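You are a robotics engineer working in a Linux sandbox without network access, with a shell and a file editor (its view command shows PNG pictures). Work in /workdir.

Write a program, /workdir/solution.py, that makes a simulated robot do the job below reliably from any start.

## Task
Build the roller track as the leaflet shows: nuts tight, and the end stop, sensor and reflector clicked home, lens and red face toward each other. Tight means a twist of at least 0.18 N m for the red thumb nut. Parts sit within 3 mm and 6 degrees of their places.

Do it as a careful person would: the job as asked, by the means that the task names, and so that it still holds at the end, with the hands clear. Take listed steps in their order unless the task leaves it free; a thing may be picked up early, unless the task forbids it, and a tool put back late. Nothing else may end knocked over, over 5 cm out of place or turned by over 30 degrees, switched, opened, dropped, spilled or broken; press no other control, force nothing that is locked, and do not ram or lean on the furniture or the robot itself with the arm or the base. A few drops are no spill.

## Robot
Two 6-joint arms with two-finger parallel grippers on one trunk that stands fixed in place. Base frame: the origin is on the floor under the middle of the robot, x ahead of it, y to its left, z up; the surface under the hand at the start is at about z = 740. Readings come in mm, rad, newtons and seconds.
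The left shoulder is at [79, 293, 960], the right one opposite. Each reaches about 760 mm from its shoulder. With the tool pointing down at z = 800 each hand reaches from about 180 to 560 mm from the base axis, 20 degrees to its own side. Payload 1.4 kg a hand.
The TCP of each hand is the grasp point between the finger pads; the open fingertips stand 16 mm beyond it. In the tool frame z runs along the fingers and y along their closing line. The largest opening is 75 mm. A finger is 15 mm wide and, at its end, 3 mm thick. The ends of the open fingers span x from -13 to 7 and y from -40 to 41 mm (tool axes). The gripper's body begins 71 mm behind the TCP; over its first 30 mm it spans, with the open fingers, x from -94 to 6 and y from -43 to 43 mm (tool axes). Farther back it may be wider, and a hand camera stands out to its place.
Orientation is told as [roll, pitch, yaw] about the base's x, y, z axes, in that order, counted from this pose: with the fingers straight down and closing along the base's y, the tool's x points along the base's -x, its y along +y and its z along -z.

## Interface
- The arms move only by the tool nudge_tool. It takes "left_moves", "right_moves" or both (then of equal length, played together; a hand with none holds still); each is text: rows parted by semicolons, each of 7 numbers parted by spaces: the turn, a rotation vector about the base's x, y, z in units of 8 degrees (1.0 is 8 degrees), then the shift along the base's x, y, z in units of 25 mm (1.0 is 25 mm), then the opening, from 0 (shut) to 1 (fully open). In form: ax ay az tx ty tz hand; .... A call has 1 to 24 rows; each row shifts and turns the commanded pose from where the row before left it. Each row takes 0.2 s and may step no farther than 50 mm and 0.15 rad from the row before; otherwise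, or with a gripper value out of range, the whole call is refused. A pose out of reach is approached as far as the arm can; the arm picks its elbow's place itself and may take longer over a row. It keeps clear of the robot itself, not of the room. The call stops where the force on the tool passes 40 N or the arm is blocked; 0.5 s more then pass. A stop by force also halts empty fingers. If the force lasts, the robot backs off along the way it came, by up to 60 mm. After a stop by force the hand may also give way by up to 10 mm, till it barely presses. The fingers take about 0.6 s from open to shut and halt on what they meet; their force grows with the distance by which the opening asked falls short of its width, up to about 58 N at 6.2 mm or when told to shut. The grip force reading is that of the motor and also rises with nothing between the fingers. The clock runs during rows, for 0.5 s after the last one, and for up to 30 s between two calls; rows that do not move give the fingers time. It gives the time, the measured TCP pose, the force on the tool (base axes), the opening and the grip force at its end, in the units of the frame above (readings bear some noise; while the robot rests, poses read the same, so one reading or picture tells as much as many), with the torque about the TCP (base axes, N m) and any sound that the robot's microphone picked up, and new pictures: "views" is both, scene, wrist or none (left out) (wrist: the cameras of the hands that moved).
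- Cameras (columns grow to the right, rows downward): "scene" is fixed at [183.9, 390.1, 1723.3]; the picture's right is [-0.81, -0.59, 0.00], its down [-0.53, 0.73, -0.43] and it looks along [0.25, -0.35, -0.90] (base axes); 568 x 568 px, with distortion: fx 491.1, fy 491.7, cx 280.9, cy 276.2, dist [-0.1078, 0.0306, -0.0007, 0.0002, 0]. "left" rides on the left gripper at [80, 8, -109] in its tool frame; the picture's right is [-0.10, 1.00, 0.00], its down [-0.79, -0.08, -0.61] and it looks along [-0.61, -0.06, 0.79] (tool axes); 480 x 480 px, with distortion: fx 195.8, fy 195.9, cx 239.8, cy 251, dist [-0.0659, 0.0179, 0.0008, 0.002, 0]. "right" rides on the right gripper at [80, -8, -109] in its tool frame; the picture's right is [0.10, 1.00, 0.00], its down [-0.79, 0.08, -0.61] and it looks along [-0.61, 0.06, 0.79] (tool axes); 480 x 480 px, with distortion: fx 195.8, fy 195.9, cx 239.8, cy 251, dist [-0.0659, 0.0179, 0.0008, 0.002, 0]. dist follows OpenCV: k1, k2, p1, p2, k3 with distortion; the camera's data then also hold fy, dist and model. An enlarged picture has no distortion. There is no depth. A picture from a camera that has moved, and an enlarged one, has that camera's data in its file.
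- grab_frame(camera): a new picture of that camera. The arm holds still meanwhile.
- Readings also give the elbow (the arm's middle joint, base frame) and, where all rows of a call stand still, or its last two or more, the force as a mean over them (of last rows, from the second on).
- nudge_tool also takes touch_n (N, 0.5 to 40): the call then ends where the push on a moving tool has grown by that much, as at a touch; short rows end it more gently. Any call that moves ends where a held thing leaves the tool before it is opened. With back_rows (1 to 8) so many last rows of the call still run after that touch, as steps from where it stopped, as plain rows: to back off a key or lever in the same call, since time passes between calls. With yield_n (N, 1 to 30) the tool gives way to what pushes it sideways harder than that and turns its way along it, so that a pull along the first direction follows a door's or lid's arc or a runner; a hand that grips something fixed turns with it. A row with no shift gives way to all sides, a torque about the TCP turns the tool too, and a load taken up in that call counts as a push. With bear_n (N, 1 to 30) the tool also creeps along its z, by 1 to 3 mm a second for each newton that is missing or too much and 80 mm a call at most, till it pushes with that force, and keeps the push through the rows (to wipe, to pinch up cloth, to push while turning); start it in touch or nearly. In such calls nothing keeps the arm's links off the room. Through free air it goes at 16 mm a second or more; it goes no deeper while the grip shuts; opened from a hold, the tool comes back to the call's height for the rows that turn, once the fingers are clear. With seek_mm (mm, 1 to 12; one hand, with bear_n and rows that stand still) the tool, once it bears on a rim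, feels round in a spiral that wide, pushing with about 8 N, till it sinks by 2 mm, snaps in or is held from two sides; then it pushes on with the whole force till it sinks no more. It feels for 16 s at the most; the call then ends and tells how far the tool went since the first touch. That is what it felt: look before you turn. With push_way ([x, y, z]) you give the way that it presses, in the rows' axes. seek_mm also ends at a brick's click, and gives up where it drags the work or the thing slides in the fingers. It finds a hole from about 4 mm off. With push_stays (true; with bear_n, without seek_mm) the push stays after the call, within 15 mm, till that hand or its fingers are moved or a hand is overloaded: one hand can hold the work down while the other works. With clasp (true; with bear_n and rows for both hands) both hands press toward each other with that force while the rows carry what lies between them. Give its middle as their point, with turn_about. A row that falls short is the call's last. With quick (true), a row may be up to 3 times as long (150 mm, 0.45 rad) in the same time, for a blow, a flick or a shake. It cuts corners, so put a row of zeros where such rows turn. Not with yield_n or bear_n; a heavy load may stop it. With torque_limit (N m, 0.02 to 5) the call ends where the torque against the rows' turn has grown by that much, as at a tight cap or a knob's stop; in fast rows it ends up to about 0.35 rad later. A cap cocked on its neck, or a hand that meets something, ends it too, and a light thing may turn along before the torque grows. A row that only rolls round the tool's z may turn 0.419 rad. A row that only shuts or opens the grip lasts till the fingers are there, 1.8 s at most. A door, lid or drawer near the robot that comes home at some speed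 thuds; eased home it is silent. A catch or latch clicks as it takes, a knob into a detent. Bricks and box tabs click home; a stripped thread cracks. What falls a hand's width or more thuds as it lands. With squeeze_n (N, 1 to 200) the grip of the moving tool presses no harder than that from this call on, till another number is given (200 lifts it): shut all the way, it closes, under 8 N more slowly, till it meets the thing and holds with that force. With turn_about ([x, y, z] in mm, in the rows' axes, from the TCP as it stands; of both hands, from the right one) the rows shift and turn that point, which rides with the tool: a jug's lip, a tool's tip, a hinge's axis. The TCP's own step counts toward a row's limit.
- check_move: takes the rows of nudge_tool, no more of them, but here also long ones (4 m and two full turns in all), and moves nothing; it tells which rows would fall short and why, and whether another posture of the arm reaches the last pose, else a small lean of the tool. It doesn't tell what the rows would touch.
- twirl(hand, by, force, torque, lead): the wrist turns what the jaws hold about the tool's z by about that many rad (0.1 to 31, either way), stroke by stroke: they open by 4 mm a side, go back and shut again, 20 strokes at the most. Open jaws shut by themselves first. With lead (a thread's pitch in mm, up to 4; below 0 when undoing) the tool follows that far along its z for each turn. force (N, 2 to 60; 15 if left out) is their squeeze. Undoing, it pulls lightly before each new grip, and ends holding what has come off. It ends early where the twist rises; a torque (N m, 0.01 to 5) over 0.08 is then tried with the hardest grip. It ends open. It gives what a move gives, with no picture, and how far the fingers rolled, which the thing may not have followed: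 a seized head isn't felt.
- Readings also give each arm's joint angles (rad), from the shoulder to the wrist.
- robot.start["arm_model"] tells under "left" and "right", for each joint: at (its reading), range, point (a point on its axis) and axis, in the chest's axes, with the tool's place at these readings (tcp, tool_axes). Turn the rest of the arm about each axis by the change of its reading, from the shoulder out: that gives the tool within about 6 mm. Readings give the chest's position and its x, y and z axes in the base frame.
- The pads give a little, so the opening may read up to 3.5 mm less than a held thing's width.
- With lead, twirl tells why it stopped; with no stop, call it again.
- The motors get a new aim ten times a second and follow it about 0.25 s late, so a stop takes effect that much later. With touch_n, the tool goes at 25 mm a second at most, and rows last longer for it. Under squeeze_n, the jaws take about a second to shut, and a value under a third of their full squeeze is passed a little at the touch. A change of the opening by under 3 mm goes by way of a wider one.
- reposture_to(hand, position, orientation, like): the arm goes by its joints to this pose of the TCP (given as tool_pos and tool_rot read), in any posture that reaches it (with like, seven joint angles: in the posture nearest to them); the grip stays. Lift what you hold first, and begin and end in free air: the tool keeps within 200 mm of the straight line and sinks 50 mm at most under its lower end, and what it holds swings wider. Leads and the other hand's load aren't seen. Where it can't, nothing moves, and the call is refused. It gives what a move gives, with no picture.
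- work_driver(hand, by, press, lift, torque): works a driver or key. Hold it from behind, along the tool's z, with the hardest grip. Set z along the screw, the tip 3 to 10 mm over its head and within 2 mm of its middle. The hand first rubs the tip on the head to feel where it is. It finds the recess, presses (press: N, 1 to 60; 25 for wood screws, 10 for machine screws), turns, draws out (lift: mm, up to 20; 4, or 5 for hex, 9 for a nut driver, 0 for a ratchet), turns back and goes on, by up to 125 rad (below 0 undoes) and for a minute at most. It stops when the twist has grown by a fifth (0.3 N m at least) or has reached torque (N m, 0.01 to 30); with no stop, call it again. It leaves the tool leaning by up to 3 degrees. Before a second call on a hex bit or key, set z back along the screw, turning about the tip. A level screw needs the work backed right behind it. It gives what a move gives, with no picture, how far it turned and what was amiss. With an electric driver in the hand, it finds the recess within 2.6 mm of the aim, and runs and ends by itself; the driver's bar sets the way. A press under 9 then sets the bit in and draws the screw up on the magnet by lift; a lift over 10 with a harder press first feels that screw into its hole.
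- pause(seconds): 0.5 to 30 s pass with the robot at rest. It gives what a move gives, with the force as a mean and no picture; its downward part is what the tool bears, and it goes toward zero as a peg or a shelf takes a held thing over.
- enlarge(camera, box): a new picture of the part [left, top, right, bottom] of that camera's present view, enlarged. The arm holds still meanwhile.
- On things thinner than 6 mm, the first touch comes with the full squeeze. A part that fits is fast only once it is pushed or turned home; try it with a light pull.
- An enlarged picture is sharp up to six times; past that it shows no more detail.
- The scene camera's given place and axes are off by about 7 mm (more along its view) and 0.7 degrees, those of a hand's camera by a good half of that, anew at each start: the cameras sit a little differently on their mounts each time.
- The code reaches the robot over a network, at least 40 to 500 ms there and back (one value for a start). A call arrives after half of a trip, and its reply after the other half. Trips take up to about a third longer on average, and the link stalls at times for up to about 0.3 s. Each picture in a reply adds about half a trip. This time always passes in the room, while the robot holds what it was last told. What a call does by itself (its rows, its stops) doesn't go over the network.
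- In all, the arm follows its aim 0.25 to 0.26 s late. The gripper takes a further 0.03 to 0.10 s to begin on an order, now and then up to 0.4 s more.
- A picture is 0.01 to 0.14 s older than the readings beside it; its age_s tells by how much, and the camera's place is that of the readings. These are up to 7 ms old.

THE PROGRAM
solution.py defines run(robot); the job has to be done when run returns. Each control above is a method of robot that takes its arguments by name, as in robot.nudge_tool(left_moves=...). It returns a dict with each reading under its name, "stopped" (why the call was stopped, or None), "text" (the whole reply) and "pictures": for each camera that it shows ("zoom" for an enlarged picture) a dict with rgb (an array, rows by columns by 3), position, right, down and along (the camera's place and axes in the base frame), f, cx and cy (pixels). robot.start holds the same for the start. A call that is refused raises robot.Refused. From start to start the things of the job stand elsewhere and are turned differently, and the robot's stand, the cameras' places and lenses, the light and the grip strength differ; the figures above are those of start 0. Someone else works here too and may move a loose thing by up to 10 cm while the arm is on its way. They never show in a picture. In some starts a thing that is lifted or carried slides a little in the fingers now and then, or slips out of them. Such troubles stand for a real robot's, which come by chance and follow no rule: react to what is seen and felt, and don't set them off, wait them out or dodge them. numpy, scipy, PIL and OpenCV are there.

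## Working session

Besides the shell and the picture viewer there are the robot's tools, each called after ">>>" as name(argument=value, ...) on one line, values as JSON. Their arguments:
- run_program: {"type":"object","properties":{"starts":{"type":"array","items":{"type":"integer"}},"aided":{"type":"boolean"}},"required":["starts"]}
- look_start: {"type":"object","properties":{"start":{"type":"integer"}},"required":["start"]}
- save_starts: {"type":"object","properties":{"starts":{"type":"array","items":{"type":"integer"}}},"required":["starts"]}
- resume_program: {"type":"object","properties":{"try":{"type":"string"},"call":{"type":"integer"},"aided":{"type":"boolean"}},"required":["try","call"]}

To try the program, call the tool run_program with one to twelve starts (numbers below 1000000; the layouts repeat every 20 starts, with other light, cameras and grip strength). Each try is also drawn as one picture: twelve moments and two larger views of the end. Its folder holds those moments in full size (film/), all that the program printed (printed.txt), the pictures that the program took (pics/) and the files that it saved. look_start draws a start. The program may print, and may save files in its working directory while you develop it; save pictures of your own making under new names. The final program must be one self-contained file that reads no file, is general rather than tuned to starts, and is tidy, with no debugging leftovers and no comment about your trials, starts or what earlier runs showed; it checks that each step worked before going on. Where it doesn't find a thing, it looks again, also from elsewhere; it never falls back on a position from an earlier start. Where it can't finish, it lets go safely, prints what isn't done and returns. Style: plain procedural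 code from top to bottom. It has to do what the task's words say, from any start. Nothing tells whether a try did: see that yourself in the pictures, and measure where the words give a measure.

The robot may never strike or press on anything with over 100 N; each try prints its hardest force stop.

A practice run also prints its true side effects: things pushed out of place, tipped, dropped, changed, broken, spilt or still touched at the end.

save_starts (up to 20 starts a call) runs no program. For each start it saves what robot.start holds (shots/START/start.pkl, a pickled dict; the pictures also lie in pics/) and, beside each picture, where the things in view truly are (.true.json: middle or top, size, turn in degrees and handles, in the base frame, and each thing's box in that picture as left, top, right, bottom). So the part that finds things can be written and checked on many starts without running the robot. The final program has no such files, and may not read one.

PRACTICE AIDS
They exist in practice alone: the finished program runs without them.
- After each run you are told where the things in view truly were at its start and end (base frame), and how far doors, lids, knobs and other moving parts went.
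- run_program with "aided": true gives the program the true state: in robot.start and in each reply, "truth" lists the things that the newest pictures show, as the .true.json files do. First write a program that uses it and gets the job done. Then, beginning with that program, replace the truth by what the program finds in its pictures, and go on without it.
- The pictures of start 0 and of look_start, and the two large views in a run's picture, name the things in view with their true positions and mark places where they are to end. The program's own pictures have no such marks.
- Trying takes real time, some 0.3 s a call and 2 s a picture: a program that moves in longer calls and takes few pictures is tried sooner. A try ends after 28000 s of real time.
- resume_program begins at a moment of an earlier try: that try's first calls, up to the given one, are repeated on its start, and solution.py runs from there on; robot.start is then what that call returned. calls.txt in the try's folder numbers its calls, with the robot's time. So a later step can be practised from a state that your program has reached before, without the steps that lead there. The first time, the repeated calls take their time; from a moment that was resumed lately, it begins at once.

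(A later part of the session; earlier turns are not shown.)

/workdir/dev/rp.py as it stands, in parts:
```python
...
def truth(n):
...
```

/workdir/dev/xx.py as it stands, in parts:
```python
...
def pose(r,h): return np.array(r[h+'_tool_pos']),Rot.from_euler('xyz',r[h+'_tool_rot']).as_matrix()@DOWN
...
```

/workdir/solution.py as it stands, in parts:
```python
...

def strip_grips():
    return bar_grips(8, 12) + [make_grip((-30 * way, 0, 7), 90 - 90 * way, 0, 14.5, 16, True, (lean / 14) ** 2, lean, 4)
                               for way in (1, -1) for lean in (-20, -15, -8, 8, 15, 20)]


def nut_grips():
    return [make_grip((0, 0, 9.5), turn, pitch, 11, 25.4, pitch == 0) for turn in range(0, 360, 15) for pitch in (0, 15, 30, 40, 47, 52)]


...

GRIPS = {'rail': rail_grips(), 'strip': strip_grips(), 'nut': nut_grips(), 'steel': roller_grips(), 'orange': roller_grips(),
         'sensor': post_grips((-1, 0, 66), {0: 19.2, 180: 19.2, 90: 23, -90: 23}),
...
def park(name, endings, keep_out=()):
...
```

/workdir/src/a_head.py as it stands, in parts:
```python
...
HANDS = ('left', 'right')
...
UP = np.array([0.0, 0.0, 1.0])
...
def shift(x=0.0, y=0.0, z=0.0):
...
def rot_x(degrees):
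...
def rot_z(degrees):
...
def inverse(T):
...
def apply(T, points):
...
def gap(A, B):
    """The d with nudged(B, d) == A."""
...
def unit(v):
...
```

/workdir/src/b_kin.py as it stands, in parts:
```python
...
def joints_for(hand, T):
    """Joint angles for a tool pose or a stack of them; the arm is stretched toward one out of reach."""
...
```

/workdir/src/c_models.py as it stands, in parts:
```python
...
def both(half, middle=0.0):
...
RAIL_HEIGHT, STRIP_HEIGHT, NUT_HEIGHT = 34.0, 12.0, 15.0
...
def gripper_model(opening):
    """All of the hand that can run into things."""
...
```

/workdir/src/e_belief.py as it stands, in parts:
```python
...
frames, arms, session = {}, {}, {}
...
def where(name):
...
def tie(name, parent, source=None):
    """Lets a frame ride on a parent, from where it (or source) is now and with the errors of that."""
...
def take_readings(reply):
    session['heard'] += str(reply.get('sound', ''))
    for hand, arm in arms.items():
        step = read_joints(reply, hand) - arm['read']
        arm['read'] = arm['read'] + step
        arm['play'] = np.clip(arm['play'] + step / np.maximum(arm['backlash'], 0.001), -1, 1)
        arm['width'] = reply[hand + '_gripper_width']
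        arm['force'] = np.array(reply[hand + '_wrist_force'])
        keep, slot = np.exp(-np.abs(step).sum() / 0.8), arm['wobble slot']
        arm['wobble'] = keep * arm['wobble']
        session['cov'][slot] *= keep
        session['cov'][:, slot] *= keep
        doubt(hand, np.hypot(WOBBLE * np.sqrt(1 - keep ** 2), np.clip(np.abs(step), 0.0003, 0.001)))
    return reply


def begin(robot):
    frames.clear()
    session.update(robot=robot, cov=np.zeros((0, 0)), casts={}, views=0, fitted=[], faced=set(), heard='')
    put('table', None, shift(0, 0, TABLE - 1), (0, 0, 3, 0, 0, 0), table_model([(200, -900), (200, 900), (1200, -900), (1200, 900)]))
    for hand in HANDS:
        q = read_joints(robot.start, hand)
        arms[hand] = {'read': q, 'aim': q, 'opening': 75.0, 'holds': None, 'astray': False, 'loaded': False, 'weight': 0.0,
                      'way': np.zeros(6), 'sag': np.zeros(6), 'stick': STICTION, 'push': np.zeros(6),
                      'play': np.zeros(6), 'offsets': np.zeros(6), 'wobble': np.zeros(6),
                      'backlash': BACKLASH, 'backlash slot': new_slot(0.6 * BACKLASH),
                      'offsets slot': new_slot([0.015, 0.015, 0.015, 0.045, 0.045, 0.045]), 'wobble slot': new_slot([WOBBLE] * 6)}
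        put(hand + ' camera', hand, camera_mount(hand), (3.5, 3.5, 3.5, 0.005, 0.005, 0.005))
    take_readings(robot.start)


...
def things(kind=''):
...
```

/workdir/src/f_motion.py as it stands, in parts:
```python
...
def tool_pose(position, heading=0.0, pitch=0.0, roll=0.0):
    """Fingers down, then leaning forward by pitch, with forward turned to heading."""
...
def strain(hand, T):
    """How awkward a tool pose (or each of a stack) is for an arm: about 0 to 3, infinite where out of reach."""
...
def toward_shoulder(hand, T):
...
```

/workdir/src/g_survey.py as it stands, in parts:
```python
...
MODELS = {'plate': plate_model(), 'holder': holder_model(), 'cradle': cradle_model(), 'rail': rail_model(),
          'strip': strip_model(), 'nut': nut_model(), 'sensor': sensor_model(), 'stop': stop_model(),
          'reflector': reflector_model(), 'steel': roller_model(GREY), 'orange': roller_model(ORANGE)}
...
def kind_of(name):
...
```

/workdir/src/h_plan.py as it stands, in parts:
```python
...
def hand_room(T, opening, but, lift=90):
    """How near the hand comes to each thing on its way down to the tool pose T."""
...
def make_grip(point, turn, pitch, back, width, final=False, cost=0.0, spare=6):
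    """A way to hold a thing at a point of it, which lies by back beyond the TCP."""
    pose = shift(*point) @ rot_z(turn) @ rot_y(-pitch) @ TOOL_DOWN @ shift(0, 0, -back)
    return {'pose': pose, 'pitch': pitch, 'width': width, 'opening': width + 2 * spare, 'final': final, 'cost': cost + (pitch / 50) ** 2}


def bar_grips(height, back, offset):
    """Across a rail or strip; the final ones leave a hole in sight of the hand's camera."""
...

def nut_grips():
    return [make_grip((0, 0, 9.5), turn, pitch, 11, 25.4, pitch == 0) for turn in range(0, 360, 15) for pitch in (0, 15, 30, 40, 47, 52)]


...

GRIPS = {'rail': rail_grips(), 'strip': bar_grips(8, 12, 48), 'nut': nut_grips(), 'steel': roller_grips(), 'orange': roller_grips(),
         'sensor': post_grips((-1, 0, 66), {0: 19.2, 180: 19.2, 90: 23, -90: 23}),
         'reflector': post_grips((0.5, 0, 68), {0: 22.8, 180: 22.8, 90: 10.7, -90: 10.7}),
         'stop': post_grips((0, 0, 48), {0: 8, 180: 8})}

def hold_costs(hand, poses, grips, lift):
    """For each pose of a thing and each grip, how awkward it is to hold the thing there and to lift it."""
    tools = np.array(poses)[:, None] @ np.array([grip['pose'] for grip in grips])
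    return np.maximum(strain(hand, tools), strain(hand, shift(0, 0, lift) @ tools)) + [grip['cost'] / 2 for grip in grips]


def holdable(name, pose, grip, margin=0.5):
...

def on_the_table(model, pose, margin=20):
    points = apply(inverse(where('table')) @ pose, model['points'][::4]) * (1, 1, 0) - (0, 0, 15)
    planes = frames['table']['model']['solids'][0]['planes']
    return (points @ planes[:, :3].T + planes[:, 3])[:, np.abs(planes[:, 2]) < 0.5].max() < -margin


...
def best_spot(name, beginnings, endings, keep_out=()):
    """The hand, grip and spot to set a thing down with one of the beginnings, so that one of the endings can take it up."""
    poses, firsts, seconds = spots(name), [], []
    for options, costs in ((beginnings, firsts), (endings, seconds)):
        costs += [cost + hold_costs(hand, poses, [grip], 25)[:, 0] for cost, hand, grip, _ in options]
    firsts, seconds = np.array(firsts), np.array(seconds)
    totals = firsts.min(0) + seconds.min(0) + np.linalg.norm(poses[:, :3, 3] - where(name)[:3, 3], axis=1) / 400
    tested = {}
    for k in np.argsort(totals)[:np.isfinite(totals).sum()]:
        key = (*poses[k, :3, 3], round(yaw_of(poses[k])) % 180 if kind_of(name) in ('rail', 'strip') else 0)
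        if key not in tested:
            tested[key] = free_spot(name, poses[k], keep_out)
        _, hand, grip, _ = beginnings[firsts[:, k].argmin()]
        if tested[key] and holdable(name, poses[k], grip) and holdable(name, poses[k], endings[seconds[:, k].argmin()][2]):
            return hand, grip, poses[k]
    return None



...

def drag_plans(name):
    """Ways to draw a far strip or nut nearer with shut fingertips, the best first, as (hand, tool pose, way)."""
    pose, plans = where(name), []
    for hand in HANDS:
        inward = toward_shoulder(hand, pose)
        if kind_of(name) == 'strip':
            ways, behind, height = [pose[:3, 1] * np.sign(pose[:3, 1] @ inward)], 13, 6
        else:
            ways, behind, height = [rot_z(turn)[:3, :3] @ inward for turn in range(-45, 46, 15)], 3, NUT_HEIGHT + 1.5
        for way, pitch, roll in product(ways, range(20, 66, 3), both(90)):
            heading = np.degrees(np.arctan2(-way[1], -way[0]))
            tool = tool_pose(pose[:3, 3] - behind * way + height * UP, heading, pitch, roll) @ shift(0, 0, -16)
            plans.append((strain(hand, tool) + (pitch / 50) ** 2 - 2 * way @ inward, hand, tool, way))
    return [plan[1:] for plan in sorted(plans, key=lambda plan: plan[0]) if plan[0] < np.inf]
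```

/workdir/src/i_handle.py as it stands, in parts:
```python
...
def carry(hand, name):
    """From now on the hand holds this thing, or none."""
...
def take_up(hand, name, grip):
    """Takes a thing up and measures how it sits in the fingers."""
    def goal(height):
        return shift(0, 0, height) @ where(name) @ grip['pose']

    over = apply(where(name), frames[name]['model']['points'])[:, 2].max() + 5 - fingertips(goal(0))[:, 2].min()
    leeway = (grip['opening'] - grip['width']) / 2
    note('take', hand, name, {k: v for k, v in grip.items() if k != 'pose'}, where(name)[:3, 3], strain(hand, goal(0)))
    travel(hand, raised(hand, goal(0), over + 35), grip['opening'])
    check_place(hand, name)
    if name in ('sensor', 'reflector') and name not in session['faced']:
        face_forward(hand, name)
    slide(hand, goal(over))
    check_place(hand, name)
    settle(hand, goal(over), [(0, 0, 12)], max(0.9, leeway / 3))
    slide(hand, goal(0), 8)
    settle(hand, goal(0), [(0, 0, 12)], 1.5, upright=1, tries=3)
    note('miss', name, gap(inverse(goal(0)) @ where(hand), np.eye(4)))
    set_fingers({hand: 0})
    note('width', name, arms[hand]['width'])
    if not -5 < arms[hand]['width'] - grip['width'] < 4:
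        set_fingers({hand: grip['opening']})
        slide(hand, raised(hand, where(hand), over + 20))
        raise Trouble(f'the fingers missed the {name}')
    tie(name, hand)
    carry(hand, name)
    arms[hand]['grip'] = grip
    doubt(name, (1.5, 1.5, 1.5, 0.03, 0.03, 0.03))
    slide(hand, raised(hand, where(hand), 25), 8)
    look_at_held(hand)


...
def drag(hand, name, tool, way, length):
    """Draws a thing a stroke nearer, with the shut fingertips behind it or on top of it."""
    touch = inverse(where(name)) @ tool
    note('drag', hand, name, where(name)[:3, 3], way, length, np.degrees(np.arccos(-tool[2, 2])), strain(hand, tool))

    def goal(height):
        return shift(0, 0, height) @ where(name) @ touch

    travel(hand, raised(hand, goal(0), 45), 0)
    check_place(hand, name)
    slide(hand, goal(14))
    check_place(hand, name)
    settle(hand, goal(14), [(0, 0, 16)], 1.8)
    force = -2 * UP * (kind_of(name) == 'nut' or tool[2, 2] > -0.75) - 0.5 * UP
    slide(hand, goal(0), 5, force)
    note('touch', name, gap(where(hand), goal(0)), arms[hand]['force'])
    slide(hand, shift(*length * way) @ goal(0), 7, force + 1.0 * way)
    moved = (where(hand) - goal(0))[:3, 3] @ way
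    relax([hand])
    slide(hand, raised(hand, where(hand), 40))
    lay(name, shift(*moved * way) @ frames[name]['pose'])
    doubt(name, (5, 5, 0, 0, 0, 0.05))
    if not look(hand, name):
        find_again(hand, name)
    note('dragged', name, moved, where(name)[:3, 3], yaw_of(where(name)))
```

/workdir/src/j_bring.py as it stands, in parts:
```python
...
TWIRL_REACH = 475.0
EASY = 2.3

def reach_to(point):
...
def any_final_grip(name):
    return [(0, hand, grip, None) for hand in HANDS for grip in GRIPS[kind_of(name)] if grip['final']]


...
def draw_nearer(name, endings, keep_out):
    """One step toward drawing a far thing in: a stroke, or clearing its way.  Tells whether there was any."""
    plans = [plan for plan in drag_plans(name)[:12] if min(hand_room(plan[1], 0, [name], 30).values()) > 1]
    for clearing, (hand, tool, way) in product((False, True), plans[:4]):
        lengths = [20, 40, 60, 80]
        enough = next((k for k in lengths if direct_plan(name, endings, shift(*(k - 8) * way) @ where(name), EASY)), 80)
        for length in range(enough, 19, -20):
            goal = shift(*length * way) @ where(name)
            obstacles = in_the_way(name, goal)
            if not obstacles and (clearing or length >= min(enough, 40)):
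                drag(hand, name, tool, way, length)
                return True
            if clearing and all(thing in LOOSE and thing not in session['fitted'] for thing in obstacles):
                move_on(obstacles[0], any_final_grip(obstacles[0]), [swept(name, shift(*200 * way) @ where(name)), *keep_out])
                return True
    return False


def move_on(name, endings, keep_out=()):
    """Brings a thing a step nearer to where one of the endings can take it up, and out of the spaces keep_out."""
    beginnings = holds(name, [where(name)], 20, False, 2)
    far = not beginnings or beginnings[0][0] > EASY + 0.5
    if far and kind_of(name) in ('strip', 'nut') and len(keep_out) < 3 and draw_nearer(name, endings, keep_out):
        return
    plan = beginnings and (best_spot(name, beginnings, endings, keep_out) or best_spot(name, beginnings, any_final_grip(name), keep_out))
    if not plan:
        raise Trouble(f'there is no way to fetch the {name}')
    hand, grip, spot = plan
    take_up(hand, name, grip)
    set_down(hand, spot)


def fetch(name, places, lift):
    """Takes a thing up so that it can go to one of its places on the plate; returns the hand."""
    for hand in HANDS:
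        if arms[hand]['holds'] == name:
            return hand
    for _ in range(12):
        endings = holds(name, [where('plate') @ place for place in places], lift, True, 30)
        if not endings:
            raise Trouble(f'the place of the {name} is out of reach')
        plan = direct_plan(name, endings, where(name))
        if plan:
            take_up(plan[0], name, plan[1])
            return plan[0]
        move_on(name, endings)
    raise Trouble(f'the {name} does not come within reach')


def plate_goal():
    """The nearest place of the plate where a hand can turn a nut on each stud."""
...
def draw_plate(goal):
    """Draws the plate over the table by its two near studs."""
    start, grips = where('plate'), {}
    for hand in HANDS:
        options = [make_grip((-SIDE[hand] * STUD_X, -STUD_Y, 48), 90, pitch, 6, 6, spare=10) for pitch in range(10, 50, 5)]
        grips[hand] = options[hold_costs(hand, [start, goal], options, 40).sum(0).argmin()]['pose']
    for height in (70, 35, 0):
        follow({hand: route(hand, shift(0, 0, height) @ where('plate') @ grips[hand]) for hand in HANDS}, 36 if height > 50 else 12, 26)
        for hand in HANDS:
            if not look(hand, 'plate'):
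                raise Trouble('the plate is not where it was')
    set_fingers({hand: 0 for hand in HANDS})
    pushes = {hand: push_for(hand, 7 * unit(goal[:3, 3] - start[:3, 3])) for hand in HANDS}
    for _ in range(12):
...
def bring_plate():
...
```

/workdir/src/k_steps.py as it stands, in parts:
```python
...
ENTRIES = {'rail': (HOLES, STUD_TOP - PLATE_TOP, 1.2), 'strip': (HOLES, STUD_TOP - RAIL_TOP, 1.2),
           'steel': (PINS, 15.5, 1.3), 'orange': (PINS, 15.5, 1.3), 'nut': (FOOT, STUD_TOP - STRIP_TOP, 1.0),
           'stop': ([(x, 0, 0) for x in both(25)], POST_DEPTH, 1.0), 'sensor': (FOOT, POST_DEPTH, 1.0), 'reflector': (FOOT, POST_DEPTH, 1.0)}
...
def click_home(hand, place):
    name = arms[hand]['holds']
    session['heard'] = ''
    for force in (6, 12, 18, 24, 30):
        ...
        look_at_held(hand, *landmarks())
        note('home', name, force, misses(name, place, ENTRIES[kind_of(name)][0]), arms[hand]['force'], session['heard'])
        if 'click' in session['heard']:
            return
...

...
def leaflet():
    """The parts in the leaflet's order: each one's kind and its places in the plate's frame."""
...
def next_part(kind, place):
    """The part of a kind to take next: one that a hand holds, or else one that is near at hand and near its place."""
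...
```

```bash
cd /workdir && python - <<'E'
s=open('/workdir/src/e_belief.py').read()
s=s.replace("""    session['heard'] += str(reply.get('sound', ''))
""","""    session['clicked'] |= 'click' in reply.get('text', '').lower()
""").replace("heard=''","clicked=False")
open('/workdir/src/e_belief.py','w').write(s)
s=open('/workdir/src/k_steps.py').read()
s=s.replace("session['heard'] = ''","session['clicked'] = False").replace("session['heard'])","session['clicked'])").replace("if 'click' in session['heard']:","if session['clicked']:")
open('/workdir/src/k_steps.py','w').write(s)
E
printf 'runs\nshots\npics\ntmp\nstart0\n' > .gitignore; git add -A >/dev/null 2>&1; git -c user.name=me -c user.email=me@x commit -qm "pipeline draft"; 
cat > dev/t44.py <<'E'
# offline dry run of the whole plan on the surveyed layouts
exec(open('/workdir/dev/rp.py').read())
def load(n):
    f,a,s=pickle.load(open(f'/workdir/tmp/state{n}.pkl','rb')); frames.clear(); frames.update(f); arms.update(a); session.update(s)
    session.update(fitted=[],faced=set(),clicked=False)
    for arm in arms.values(): arm['weight']=0
    for k in things(): frames[k]['model']=MODELS[kind_of(k)]
def setpose(name,T): frames[name].update(parent='table',pose=inverse(where('table'))@T)
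MSG=[]
def desc(hand,grip,T):
    G=T@grip['pose']; return f"{hand[0]}{grip['pitch']}{'t' if grip['width']==25.8 else ''}/{strain(hand,G):.1f}"
def take_up(hand,name,grip): MSG.append(f"{name}:"+desc(hand,grip,where(name))); arms[hand].update(holds=name,grip=grip)
def set_down(hand,pose):
    name=arms[hand]['holds']; arms[hand]['holds']=None; MSG.append('park(%.0f,%.0f,%.0f)%s;'%(*pose[:2,3],pose[2,3]-where('table')[2,3],desc(hand,arms[hand]['grip'],pose))); setpose(name,pose)
def drag(hand,name,tool,way,length):
    MSG.append('%s:drag%d@%.0f/%.1f;'%(name,length,np.degrees(np.arccos(-tool[2,2])),strain(hand,tool))); setpose(name,shift(*length*way)@where(name))
def draw_plate(goal): setpose('plate',goal)
if __name__=='__main__':
  for n in map(int,sys.argv[1:]):
    load(n); t=time.time(); MSG.clear()
    try: bring_plate()
    except Trouble as e: MSG.append('!!!'+str(e)); setpose('plate',plate_goal())
    print('L',n,'plate',where('plate')[:2,3].round(),*MSG); worst=0
    for kind,places in leaflet():
        MSG.clear(); name=next_part(kind,places[0])
        try:
            hand=fetch(name,places,ENTRIES[kind][1]+10); grip=arms[hand]['grip']; arms[hand]['holds']=None
            place=min(places,key=lambda p:strain(hand,where('plate')@p@grip['pose'])); MSG.append('-> '+desc(hand,grip,where('plate')@place))
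            if not holdable(name,where('plate')@place,grip): MSG.append('!!!COLLIDES')
        except Trouble as e: MSG.append('!!!'+str(e)); place=places[0]
        frames[name].update(parent='plate',pose=place); session['fitted'].append(name)
        m=' '.join(MSG)
        if len(MSG)>2 or '!' in m or '/2.' in m or '/3.' in m or len(sys.argv)==2: print('    ',m)
    print('     %.0f s'%(time.time()-t),flush=True)
E
(python dev/t44.py 0 1 2 3 4 5 6 7 8 9 > tmp/a.txt 2>&1 &  python dev/t44.py 10 11 12 13 14 15 16 17 18 19 > tmp/b.txt 2>&1; wait); cat tmp/a.txt tmp/b.txt | cut -c1-260
```

```text
L 0 plate [384. -91.]
     rail 2:l40t/0.1 park(550,260,0)l40t/0.0; rail 2:l10/0.1 -> l10/0.5
     strip 2:drag20@26/0.1; strip 2:r30/1.1 -> r30/0.3
     nut 1:r40/0.2 park(510,-300,0)r40/0.1; nut 1:r0/0.0 -> r0/0.0
     nut 2:r47/0.7 park(550,-180,0)r47/0.1; nut 2:r0/0.0 -> r0/0.0
     10 s
L 1 plate [416.  56.] sensor:r0/0.0 park(330,-160,0)r0/0.0; nut 2:r0/0.1 park(390,-160,0)r0/0.0;
     rail 2:l45t/0.0 park(550,340,0)l45t/0.1; rail 2:l0/0.0 -> l0/0.0
     strip 2:drag80@44/0.1; nut 3:r30/0.1 park(477,34,58)r30/0.0; strip 2:drag80@23/0.0; strip 2:r0/0.2 -> r0/0.4
     nut 4:r0/0.0 park(352,-22,58)r0/0.0; nut 4:l0/0.0 -> l0/0.0
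     nut 1:r0/0.0 park(352,-22,58)r0/0.0; nut 1:l0/0.0 -> l0/0.0
     12 s
L 2 plate [405. -72.] sensor:r0/0.0 park(330,-300,0)r0/0.0;
     rail 2:l30t/0.0 park(550,340,0)l30t/0.0; rail 2:l10/0.1 -> l10/0.4
     strip 2:drag40@56/0.3; nut 3:r30/0.1 park(510,-280,0)r30/0.1; nut 4:r40/0.0 park(490,-540,0)r40/0.0; strip 2:drag80@44/0.1; strip 2:drag60@23/0.1; strip 2:r20/0.6 -> r20/0.1
     nut 3:r0/0.0 park(341,7,58)r0/0.0; nut 3:l0/0.0 -> l0/0.0
     11 s
L 3 plate [398.  74.] nut 2:r0/0.0 park(410,-140,0)r0/0.0;
     rail 1:l30t/0.0 park(570,300,0)l30t/0.0; rail 1:l0/0.3 -> l0/0.0
     rail 2:l55t/0.1 park(570,280,0)l55t/0.0; rail 2:l0/0.3 -> l0/0.0
     nut 1:r0/0.0 park(370,-280,0)r0/0.0; strip 1:drag40@20/0.0; strip 1:r20/1.2 -> r20/0.1
     strip 2:drag80@35/0.1; nut 3:r15/0.0 park(370,-420,0)r15/0.0; strip 2:drag40@20/0.0; strip 2:r10/0.5 -> r10/0.3
     nut 1:r0/0.0 park(337,-6,58)r0/0.0; nut 1:l0/0.0 -> l0/0.0
     nut 2:r0/0.0 park(337,-6,58)r0/0.0; nut 2:l0/0.0 -> l0/0.0
     sensor:r72/0.7 park(550,-340,0)r72/0.3; sensor:r0/0.0 -> r0/0.2
     21 s
L 4 plate [422. -34.] nut 2:l0/0.1 park(370,180,0)l0/0.0;
     rail 2:l30t/0.0 park(590,140,0)l30t/0.1; rail 2:l30/0.2 -> l30/0.1
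     rail 1:l40t/0.1 park(590,320,0)l40t/0.1; rail 1:l20/0.1 -> l20/0.2
     strip 2:drag80@65/1.2; strip 2:drag80@62/0.6; strip 2:r40/0.3 -> r40/0.2
     15 s
L 5 plate [419.  32.]
     strip 1:r50/0.5 park(610,-460,0)r50/0.1; strip 1:r20/0.0 -> r20/0.1
     nut 1:r0/0.0 park(358,-9,58)r0/0.0; nut 1:l0/0.0 -> l0/0.0
     nut 3:r0/0.1 park(358,-9,58)r0/0.0; nut 3:l0/0.0 -> l0/0.0
     8 s
L 6 plate [389. -86.] nut 3:r0/0.0 park(350,-380,0)r0/0.0;
     rail 2:l45t/0.1 park(550,280,0)l45t/0.0; rail 2:l10/0.1 -> l10/0.4
     nut 1:r0/0.0 park(530,-240,0)r0/0.0; strip 1:drag40@20/0.0; strip 1:r10/0.3 -> r10/0.1
     strip 2:drag80@32/0.0; strip 2:r40/1.8 park(570,-440,0)r40/0.2; strip 2:r10/0.1 -> r10/0.0
     sensor:r72/1.0 park(530,-300,0)r72/0.4; sensor:r0/0.0 -> r0/0.0
     10 s
L 7 plate [ 372. -134.] sensor:r0/0.0 park(350,-360,0)r0/0.0; nut 2:r0/0.0 park(390,-380,0)r0/0.0;
     !!!there is no way to fetch the rail 2
     strip 1:drag20@23/0.1; !!!there is no way to fetch the strip 1
     strip 2:drag60@35/0.1; !!!there is no way to fetch the strip 2
     nut 3:drag80@47/0.1; nut 3:r40/0.0 park(550,-340,0)r40/0.0; nut 3:r0/0.0 -> r0/0.0
     nut 4:drag80@56/0.3; nut 4:r47/0.1 park(550,-340,0)r47/0.0; nut 4:r0/0.0 -> r0/0.0
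     11 s
L 8 plate [414. -38.] nut 2:r0/0.0 park(490,-260,0)r0/0.0; nut 3:l0/0.0 park(490,180,0)l0/0.0;
     strip 1:r40/1.8 park(590,-400,0)r40/0.1; strip 1:r10/0.0 -> r10/0.0
     strip 2:drag80@35/0.0; strip 2:drag40@20/0.0; strip 2:r10/0.4 -> r10/0.0
     8 s
L 9 plate [428.  22.] sensor:r0/0.0 park(390,-200,0)r0/0.0; nut 4:r0/0.0 park(410,-240,0)r0/0.0;
     rail 1:l25t/0.0 park(550,500,0)l25t/0.1; rail 1:l20/0.1 -> l20/0.1
     rail 2:l55t/0.0 park(570,220,0)l55t/0.1; rail 2:l10/0.4 -> l10/0.1
     !!!there is no way to fetch the strip 1
     strip 2:drag80@38/0.3; strip 2:drag20@26/0.1; strip 2:r30/1.2 -> r30/0.1
     nut 3:r0/0.0 park(366,-19,58)r0/0.0; nut 3:l0/0.0 -> l0/0.0
     nut 4:r0/0.0 park(366,-19,58)r0/0.0; nut 4:l0/0.0 -> l0/0.0
     18 s
L 10 plate [437.  12.]
     rail 1:l20t/0.0 park(570,360,0)l20t/0.0; rail 1:l20/0.1 -> l20/0.1
     rail 2:l35t/0.1 park(570,360,0)l35t/0.1; rail 2:l10/0.2 -> l10/0.0
     strip 2:drag40@23/0.0; !!!there is no way to fetch the strip 2
     nut 2:r0/0.0 park(374,-27,58)r0/0.0; nut 2:l0/0.0 -> l0/0.0
     nut 1:r0/0.0 park(374,-27,58)r0/0.0; nut 1:l0/0.0 -> l0/0.0
     nut 3:r47/0.7 park(570,-280,0)r47/0.0; nut 3:r0/0.1 -> r0/0.0
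     nut 4:drag80@62/0.3; nut 4:r47/0.1 park(550,-420,0)r47/0.0; nut 4:r0/0.0 -> r0/0.0
     13 s
L 11 plate [432.  15.] sensor:r0/0.0 park(530,-200,0)r0/0.0;
     rail 1:l30t/0.0 park(530,540,0)l30t/0.1; rail 1:l20/0.1 -> l20/0.1
     rail 2:l60t/1.9 park(530,540,0)l60t/0.3; rail 2:l20/0.1 -> l20/0.1
     nut 4:r15/0.2 park(490,-520,0)r15/0.0; strip 1:drag60@23/0.0; strip 1:r20/0.8 -> r20/0.1
     strip 2:drag80@32/0.1; sensor:r30/0.0 park(590,-140,0)r30/0.0; nut 1:r0/0.0 park(494,-65,58)r0/0.0; strip 2:drag40@20/0.0; strip 2:r10/0.1 -> r10/0.1
     nut 3:r0/0.0 park(370,-25,58)r0/0.0; nut 3:l0/0.0 -> l0/0.0
     nut 1:r0/0.0 park(370,-5,58)r0/0.0; nut 1:l0/0.0 -> l0/0.0
     21 s
L 12 plate [428. -27.] sensor:r0/0.0 park(330,-260,0)r0/0.0; nut 3:r0/0.0 park(350,-320,0)r0/0.0;
     rail 2:l40t/0.0 park(550,320,0)l40t/0.0; rail 2:l0/0.0 -> l0/0.3
     strip 2:drag40@35/0.0; nut 1:r30/0.0 park(470,-560,0)r30/0.0; strip 2:drag80@26/0.0; strip 2:r0/0.2 -> r0/0.0
     nut 3:r0/0.0 park(366,-27,58)r0/0.0; nut 3:l0/0.0 -> l0/0.0
     11 s
L 13 plate [431.  15.] nut 4:r0/0.0 park(330,-200,0)r0/0.0;
     rail 1:l25t/0.0 park(590,380,0)l25t/0.1; rail 1:l20/0.4 -> l20/0.1
     rail 2:l50t/0.1 park(550,540,0)l50t/0.2; rail 2:l20/0.1 -> l20/0.1
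     strip 2:drag80@29/0.1; strip 2:r20/0.9 -> r20/0.1
     nut 4:r0/0.0 park(368,-25,58)r0/0.0; nut 4:l0/0.0 -> l0/0.0
     nut 3:r0/0.0 park(368,-25,58)r0/0.0; nut 3:l0/0.0 -> l0/0.0
     18 s
L 14 plate [412.  59.] nut 4:l0/0.0 park(350,280,0)l0/0.0;
     rail 1:l25t/0.0 park(530,420,0)l25t/0.0; rail 1:l10/0.0 -> l10/0.1
     rail 2:l45t/0.1 park(530,420,0)l45t/0.0; rail 2:l0/0.0 -> l0/0.0
     nut 1:r0/0.0 park(510,-460,0)r0/0.0; nut 2:r0/0.1 park(370,-200,0)r0/0.0; strip 1:drag40@20/0.0; strip 1:r20/0.7 -> r20/0.1
     strip 2:drag80@47/0.2; strip 2:drag40@29/0.4; strip 2:r40/0.9 -> r40/0.2
     nut 3:l0/2.2 -> l0/0.0
     12 s
L 15 plate [402. -75.] sensor:r0/0.0 park(350,-300,0)r0/0.0; nut 1:r0/0.0 park(510,-300,0)r0/0.0;
     rail 1:l20t/0.0 park(570,260,0)l20t/0.0; rail 1:l30/0.2 -> l30/0.1
     rail 2:l35t/0.0 park(550,320,0)l35t/0.0; rail 2:l10/0.1 -> l10/0.4
     strip 1:drag40@20/0.0; strip 1:r0/0.6 -> r0/0.0
     strip 2:drag80@38/0.2; strip 2:drag20@26/0.1; strip 2:r30/0.7 -> r30/0.2
     10 s
L 16 plate [389.  85.]
     rail 2:l30t/0.0 park(530,420,0)l30t/0.0; rail 2:l0/0.0 -> l0/0.1
     strip 1:r0/1.8 park(470,-360,0)r0/0.0; strip 1:r20/0.0 -> r20/0.1
     !!!there is no way to fetch the strip 2
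     nut 4:r0/0.0 park(330,3,58)r0/0.0; nut 4:l0/0.1 -> l0/0.0
     nut 2:r15/0.0 park(454,7,58)r15/0.0; nut 2:l0/0.0 -> l0/0.0
     sensor:r45/0.2 park(530,-300,0)r45/0.0; sensor:r10/0.0 -> r10/0.3
     11 s
L 17 plate [389. -87.] sensor:r0/0.0 park(310,-300,0)r0/0.0; nut 1:r0/0.0 park(370,-300,0)r0/0.0;
     rail 1:l30t/0.0 park(570,440,0)l30t/0.1; rail 1:l30/0.1 -> l30/0.1
     rail 2:l45t/0.1 park(590,240,0)l45t/0.1; rail 2:l30/0.2 -> l30/0.4
     !!!there is no way to fetch the strip 1
     strip 2:drag80@35/0.1; !!!there is no way to fetch the strip 2
     nut 2:r40/0.0 park(550,-220,0)r40/0.0; nut 2:r0/0.0 -> r0/0.0
     nut 3:r47/0.0 park(550,-260,0)r47/0.0; nut 3:r0/0.0 -> r0/0.0
     21 s
L 18 plate [433.  13.]
     rail 1:l20t/0.0 park(570,360,0)l20t/0.0; rail 1:l20/0.1 -> l20/0.1
     rail 2:l60t/1.1 park(570,540,0)l60t/0.3; rail 2:l20/0.1 -> l20/0.1
     strip 1:drag80@26/0.0; strip 1:r20/0.4 -> r20/0.1
     nut 3:r0/0.0 park(370,-27,58)r0/0.0; nut 3:l0/0.0 -> l0/0.0
     nut 2:r0/0.0 park(370,-27,58)r0/0.0; nut 2:l0/0.0 -> l0/0.0
     nut 4:r47/0.1 park(530,-420,0)r47/0.0; nut 4:r0/0.0 -> r0/0.0
     13 s
L 19 plate [424. -32.] strip 1:r0/0.2 park(510,-460,0)r0/0.0;
     rail 2:l30t/0.0 park(550,340,0)l30t/0.0; rail 2:l0/0.0 -> l0/0.3
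     nut 1:r0/0.0 park(362,-12,58)r0/0.0; nut 1:l0/0.0 -> l0/0.0
     nut 3:r30/0.0 park(550,-300,0)r30/0.0; nut 3:r0/0.0 -> r0/0.0
     nut 4:r40/0.2 park(550,-300,0)r40/0.0; nut 4:r0/0.0 -> r0/0.0
     10 sbash: git: command not found
```

```bash
cd /workdir && cat > dev/t45.py <<'E'
exec(open('/workdir/dev/t44.py').read().split("if __name__")[0])
for n in (7,11,18,3,4,10,6):
    load(n)
    for t in truth(n):
        c=np.array(t['centre']); r=reach_to(c)
        if r>690 and t['name'] in('notched rail','guide strip','red thumb nut') or 'sensor' in t['name'] and r>690:
            me=min(things(),key=lambda k:np.linalg.norm(where(k)[:2,3]-c[:2])); print(n,t['name'],c,t.get('turn'),'r %.0f'%r,'mine',where(me)[:2,3].round(),'%.0f'%reach_to(where(me)[:3,3]))
load(7)
for p in (55,58,60,61,62,64,66):
    g=make_grip((0,0,32),0,p,13,25.8)
    for r in range(700,780):
        T=shift(60+r,300,740)@g['pose']; q=joints_for('left',T)
        if q[2]<.45 and 'a' not in g: g['a']=r
        if q[2]<.30: break
    print(p,g['a'],r,'cam',apply(T,gripper_model(28)['points'])[:,2].min()-740)
E
python dev/t45.py
```

```text
7 notched rail [810. 236. 757.] None r 753 mine [795. 229.] 739
7 red thumb nut [ 783. -470.  747.] None r 743 mine [ 762. -474.] 724
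7 red thumb nut [ 757. -418.  747.] None r 707 mine [ 737. -422.] 688
11 notched rail [796. 428. 757.] None r 747 mine [799. 422.] 748
18 notched rail [778. 452. 757.] None r 734 mine [774. 442.] 728
4 guide strip [ 791. -413.  746.] None r 740 mine [ 781. -420.] 730
10 red thumb nut [ 794. -309.  747.] None r 734 mine [ 793. -320.] 733
55 716 719 cam 15.553234482107769
58 725 728 cam 8.13679213809246
60 731 733 cam 3.2275866404783073
61 733 736 cam 0.7857571881155536
62 736 739 cam -1.6465641035076715
64 741 744 cam -6.479721691989653
66 745 748 cam -11.265997666936414
```

```bash
cd /workdir && rm -f .gitignore && python - <<'E'
s=open('src/h_plan.py').read()
s=s.replace('''    return {'pose': pose, 'pitch': pitch, 'width': width, 'opening': width + 2 * spare, 'final': final, 'cost': cost + (pitch / 50) ** 2}
''','''    return {'taken': pose, 'held': pose, 'pitch': pitch, 'width': width, 'opening': width + 2 * spare, 'final': final,
            'cost': cost + (pitch / 50) ** 2}
''')
s=s.replace('''def nut_grips():''','''def strip_grips():
    """A strip that is just too far is taken with the hand leaning a little; it turns flat to the pads."""
    grips = bar_grips(8, 12, 48)
    return grips + [{**grip, 'taken': shift(0, 0, 8) @ rot_x(lean) @ shift(0, 0, -8) @ grip['held'], 'opening': 25, 'cost': grip['cost'] + abs(lean) / 4}
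                    for grip in grips if grip['final'] and grip['pitch'] <= 20 for lean in (-12, -6, 6, 12)]


def nut_grips():''').replace("'strip': bar_grips(8, 12, 48)","'strip': strip_grips()")
a=s.index("def hold_costs"); b=s.index("def on_the_table")
s=s[:a]+'''def hold_costs(hand, poses, grips, how, lift=25):
    """For each pose of a thing and each grip, how awkward it is to have the thing 'taken' or 'held' there and above."""
    tools = np.array(poses)[:, None] @ np.array([grip[how] for grip in grips])
    return np.maximum(strain(hand, tools), strain(hand, shift(0, 0, lift) @ tools)) + [grip['cost'] / 2 for grip in grips]


def holdable(name, pose, grip, how):
    return min(hand_room(pose @ grip[how], grip['opening'], [name]).values()) > 0.5


def holds(name, poses, grips, how, lift, most):
    """Ways to hold a thing at any of these poses, as (cost, hand, grip): the best first, and at most so many of a pitch."""
    options = []
    for hand in HANDS:
        costs = hold_costs(hand, poses, grips, how, lift)
        options += [(costs[:, k].min(), hand, grip, poses[costs[:, k].argmin()]) for k, grip in enumerate(grips)]
    found = []
    for cost, hand, grip, pose in sorted(options, key=lambda option: option[0]):
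        alike = sum(option[1] == hand and option[2]['pitch'] == grip['pitch'] for option in found)
        if cost < np.inf and alike < most and holdable(name, pose, grip, how):
            found.append((cost, hand, grip))
    return found


def final_grips(name):
    return [grip for grip in GRIPS[kind_of(name)] if grip['final']]


def direct_plan(name, endings, pose, limit=np.inf):
    """The hand and grip that take a thing from this pose straight to one of the endings, or None."""
    firsts = np.array([hold_costs(hand, [pose], [grip], 'taken')[0, 0] for _, hand, grip in endings])
    for k in np.argsort(firsts + [2 * ending[0] for ending in endings]):
        if firsts[k] < limit and holdable(name, pose, endings[k][2], 'taken'):
            return endings[k][1:]
    return None


'''+s[b:]
s=s.replace('''    for options, costs in ((beginnings, firsts), (endings, seconds)):
        costs += [cost + hold_costs(hand, poses, [grip], 25)[:, 0] for cost, hand, grip, _ in options]
''','''    for options, costs, how in ((beginnings, firsts, 'held'), (endings, seconds, 'taken')):
        costs += [cost + hold_costs(hand, poses, [grip], how)[:, 0] for cost, hand, grip in options]
''').replace("_, hand, grip, _ = beginnings","_, hand, grip = beginnings").replace("holdable(name, poses[k], grip) and holdable(name, poses[k], endings[seconds[:, k].argmin()][2])","holdable(name, poses[k], grip, 'held') and holdable(name, poses[k], endings[seconds[:, k].argmin()][2], 'taken')")
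a=s.index("def drag_plans")
s=s[:a]+'''def drag_plans(name):
    """Ways to draw a far thing nearer with shut fingertips, the best first, as (hand, tool pose, way).

    A strip is hooked from behind.  A nut is pressed on its top, and so is a rail, which has to go aslant lest it tips."""
    pose, plans = where(name), []
    for hand in HANDS:
        inward = toward_shoulder(hand, pose)
        across = pose[:3, 1] * np.sign(pose[:3, 1] @ inward)
        if kind_of(name) == 'strip':
            ways, back, tip = [across], across, 6 * UP - 13 * across
        elif kind_of(name) == 'rail':
            ways, back, tip = [unit(across + 1.7 * sign * pose[:3, 0]) for sign in (1, -1)], inward, (RAIL_HEIGHT + 2) * UP - 4 * across + 12 * pose[:3, 0]
        else:
            ways, back, tip = [rot_z(turn)[:3, :3] @ inward for turn in range(-45, 46, 15)], inward, (NUT_HEIGHT + 2) * UP - 3 * inward
        for pitch, roll in product(range(20, 72, 3), both(90)):
            tool = tool_pose(pose[:3, 3] + tip, np.degrees(np.arctan2(-back[1], -back[0])), pitch, roll) @ shift(0, 0, -16)
            cost = strain(hand, tool) + (pitch / 50) ** 2
            if cost < np.inf and min(hand_room(tool, 0, [name], 30).values()) > 0.5:
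                plans.append((cost, hand, tool, ways, inward))
    _, hand, tool, ways, inward = min(plans, key=lambda plan: plan[0], default=(0, None, None, [], None))
    return [(hand, tool, way) for way in sorted(ways, key=lambda way: -way @ inward)]
'''
open('src/h_plan.py','w').write(s)
s=open('src/i_handle.py').read()
s=s.replace("@ where(name) @ grip['pose']","@ where(name) @ grip['taken']").replace("if k != 'pose'}","if k not in ('taken', 'held')}")
s=s.replace("""    tie(name, hand)
    carry(hand, name)
""","""    tie(name, hand)
    frames[name]['pose'] = inverse(grip['held']) @ grip['taken'] @ frames[name]['pose']
    carry(hand, name)
""").replace("force = -2 * UP * (kind_of(name) == 'nut' or tool[2, 2] > -0.75) - 0.5 * UP","force = -UP * {'strip': 0.5 + 2 * (tool[2, 2] > -0.75), 'nut': 2.5, 'rail': 5}[kind_of(name)]").replace("force + 1.0 * way","force - 0.4 * force[2] * way")
open('src/i_handle.py','w').write(s)
s=open('src/j_bring.py').read()
s=s.replace("[(0, hand, grip, None) for hand in HANDS for grip in GRIPS[kind_of(name)] if grip['final']]","[(0, hand, grip) for hand in HANDS for grip in final_grips(name)]")
s=s.replace("""    plans = [plan for plan in drag_plans(name)[:12] if min(hand_room(plan[1], 0, [name], 30).values()) > 1]
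    for clearing, (hand, tool, way) in product((False, True), plans[:4]):""","""    for clearing, (hand, tool, way) in product((False, True), drag_plans(name)):""")
s=s.replace("holds(name, [where(name)], 20, False, 2)","holds(name, [where(name)], GRIPS[kind_of(name)], 'taken', 20, 2)").replace("('strip', 'nut') and","('strip', 'nut', 'rail') and")
s=s.replace("lift, True, 30)","final_grips(name), 'held', lift, 30)")
s=s.replace("hold_costs(hand, [start, goal], options, 40).sum(0).argmin()]['pose']","hold_costs(hand, [start, goal], options, 'taken', 40).sum(0).argmin()]['taken']")
s=s.replace("""        plan = direct_plan(name, endings, where(name))
        if plan:""","""        plan = direct_plan(name, endings, where(name), EASY)
        if not plan and kind_of(name) == 'strip' and draw_nearer(name, endings, ()):
            continue
        plan = plan or direct_plan(name, endings, where(name))
        if plan:""")
s=s.replace("EASY = 2.3","EASY = 1.6")
open('src/j_bring.py','w').write(s)
s=open('dev/t44.py').read()
s=s.replace("grip['pose']","grip[how]").replace("def desc(hand,grip,T):","def desc(hand,grip,T,how='held'):").replace("desc(hand,grip,where(name))","desc(hand,grip,where(name),'taken')+('' if grip['taken'] is grip['held'] else 'LEAN%.0f'%np.degrees(np.linalg.norm(gap(grip['taken'],grip['held'])[3:])))").replace("@p@grip[how]","@p@grip['held']").replace("@place,grip): MSG","@place,grip,'held'): MSG")
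open('dev/t44.py','w').write(s)
E
(python dev/t44.py 0 1 2 3 4 5 6 7 8 9 > tmp/a.txt 2>&1 &  python dev/t44.py 10 11 12 13 14 15 16 17 18 19 > tmp/b.txt 2>&1; wait); cat tmp/a.txt tmp/b.txt | grep -e '^L' -e strip -e '!' -e drag -e Error -e File | cut -c1-260
```

```text
L 0 plate [384. -91.]
     strip 2:drag20@26/0.1; strip 2:r30/1.1 -> r30/0.3
L 1 plate [416.  56.] sensor:r0/0.0 park(330,-160,0)r0/0.0; nut 2:r0/0.1 park(390,-160,0)r0/0.0;
     strip 2:drag80@44/0.1; nut 3:r30/0.1 park(477,34,58)r30/0.0; strip 2:drag60@23/0.0; strip 2:r10/1.1 -> r10/0.3
L 2 plate [405. -72.] sensor:r0/0.0 park(330,-300,0)r0/0.0;
     strip 2:drag40@56/0.3; nut 3:r30/0.1 park(510,-280,0)r30/0.1; nut 4:r40/0.0 park(490,-540,0)r40/0.0; strip 2:drag80@44/0.1; strip 2:drag60@23/0.1; strip 2:r20/0.6 -> r20/0.1
L 3 plate [398.  74.] nut 2:r0/0.0 park(410,-140,0)r0/0.0;
     nut 1:r0/0.0 park(370,-280,0)r0/0.0; strip 1:drag40@20/0.0; strip 1:r20/0.1LEAN6 -> r20/0.1
     strip 2:drag80@35/0.1; strip 2:drag20@20/0.0; strip 2:r10/0.3LEAN6 -> r10/0.3
L 4 plate [422. -34.] nut 2:l0/0.1 park(370,180,0)l0/0.0;
     strip 2:drag80@65/1.2; strip 2:drag80@62/0.6; strip 2:r40/0.3 -> r40/0.2
L 5 plate [419.  32.]
     strip 1:r50/0.5 park(610,-460,0)r50/0.1; strip 1:r20/0.0 -> r20/0.1
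L 6 plate [389. -86.] nut 3:r0/0.0 park(350,-380,0)r0/0.0;
     strip 1:drag20@20/0.0; strip 1:r10/0.2LEAN6 -> r10/0.1
     strip 2:drag80@32/0.0; strip 2:r10/0.2LEAN6 -> r10/0.0
L 7 plate [ 372. -134.] sensor:r0/0.0 park(350,-360,0)r0/0.0; nut 2:r0/0.0 park(390,-380,0)r0/0.0;
     rail 2:drag80@65/0.5; rail 2:l55t/0.4 park(510,380,0)l55t/0.7; rail 2:l10/0.0 -> l10/0.6
     strip 1:drag20@23/0.1; strip 1:r0/0.9LEAN12 -> r0/0.0
     strip 2:drag60@35/0.1; strip 2:r0/1.6LEAN12 -> r0/0.0
     nut 3:drag80@47/0.2; nut 3:r40/0.1 park(550,-340,0)r40/0.0; nut 3:r0/0.0 -> r0/0.0
     nut 4:drag80@59/0.4; nut 4:r47/0.1 park(550,-340,0)r47/0.0; nut 4:r0/0.0 -> r0/0.0
L 8 plate [414. -38.] nut 2:r0/0.0 park(490,-260,0)r0/0.0; nut 3:l0/0.0 park(490,180,0)l0/0.0;
     strip 2:drag80@35/0.0; strip 2:drag20@20/0.0; strip 2:r10/0.2LEAN6 -> r10/0.0
L 9 plate [428.  22.] sensor:r0/0.0 park(390,-200,0)r0/0.0; nut 4:r0/0.0 park(410,-240,0)r0/0.0;
     strip 2:drag80@38/0.3; strip 2:drag20@26/0.1; strip 2:r40/0.9 -> r40/0.2
L 10 plate [437.  12.]
     strip 2:drag40@23/0.0; strip 2:r10/0.3LEAN6 -> r10/0.1
     nut 4:drag80@62/0.5; nut 4:r47/0.0 park(570,-280,0)r47/0.0; nut 4:r0/0.1 -> r0/0.0
L 11 plate [432.  15.] sensor:r0/0.0 park(530,-200,0)r0/0.0;
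     rail 2:drag80@71/1.2; rail 2:l55t/0.3 park(550,540,0)l55t/0.3; rail 2:l20/0.0 -> l20/0.1
     nut 4:r15/0.2 park(490,-520,0)r15/0.0; strip 1:drag40@23/0.0; strip 1:r20/0.5LEAN6 -> r20/0.1
     strip 2:drag80@32/0.1; strip 2:r10/0.5LEAN6 -> r10/0.1
L 12 plate [428. -27.] sensor:r0/0.0 park(330,-260,0)r0/0.0; nut 3:r0/0.0 park(350,-320,0)r0/0.0;
     strip 2:drag40@35/0.0; nut 1:r30/0.0 park(470,-560,0)r30/0.0; strip 2:drag60@26/0.0; strip 2:r0/0.1LEAN6 -> r0/0.0
L 13 plate [431.  15.] nut 4:r0/0.0 park(330,-200,0)r0/0.0;
     strip 2:drag80@29/0.1; strip 2:r20/0.9 -> r20/0.1
L 14 plate [412.  59.] nut 4:l0/0.0 park(350,280,0)l0/0.0;
     strip 1:drag20@20/0.0; strip 1:r20/0.4LEAN6 -> r20/0.1
     strip 2:drag80@47/0.2; strip 2:drag60@29/0.4; strip 2:r30/0.4 -> r30/0.2
L 15 plate [402. -75.] sensor:r0/0.0 park(350,-300,0)r0/0.0; nut 1:r0/0.0 park(510,-300,0)r0/0.0;
     strip 1:drag20@20/0.0; strip 1:r0/0.3LEAN6 -> r0/0.0
     strip 2:drag80@38/0.2; strip 2:drag20@26/0.1; strip 2:r30/0.7 -> r30/0.2
L 16 plate [389.  85.]
     !!!there is no way to fetch the strip 2
L 17 plate [389. -87.] sensor:r0/0.0 park(310,-300,0)r0/0.0; nut 1:r0/0.0 park(370,-300,0)r0/0.0;
     strip 2:drag80@35/0.1; strip 2:r10/1.4LEAN6 -> r10/0.0
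L 18 plate [433.  13.]
     rail 2:drag80@59/0.2; rail 2:l50t/0.2 park(530,520,0)l50t/0.2; rail 2:l10/0.1 -> l10/0.1
     strip 1:drag60@26/0.0; strip 1:r10/0.1LEAN6 -> r10/0.1
L 19 plate [424. -32.] strip 1:r0/0.2 park(510,-460,0)r0/0.0;
```

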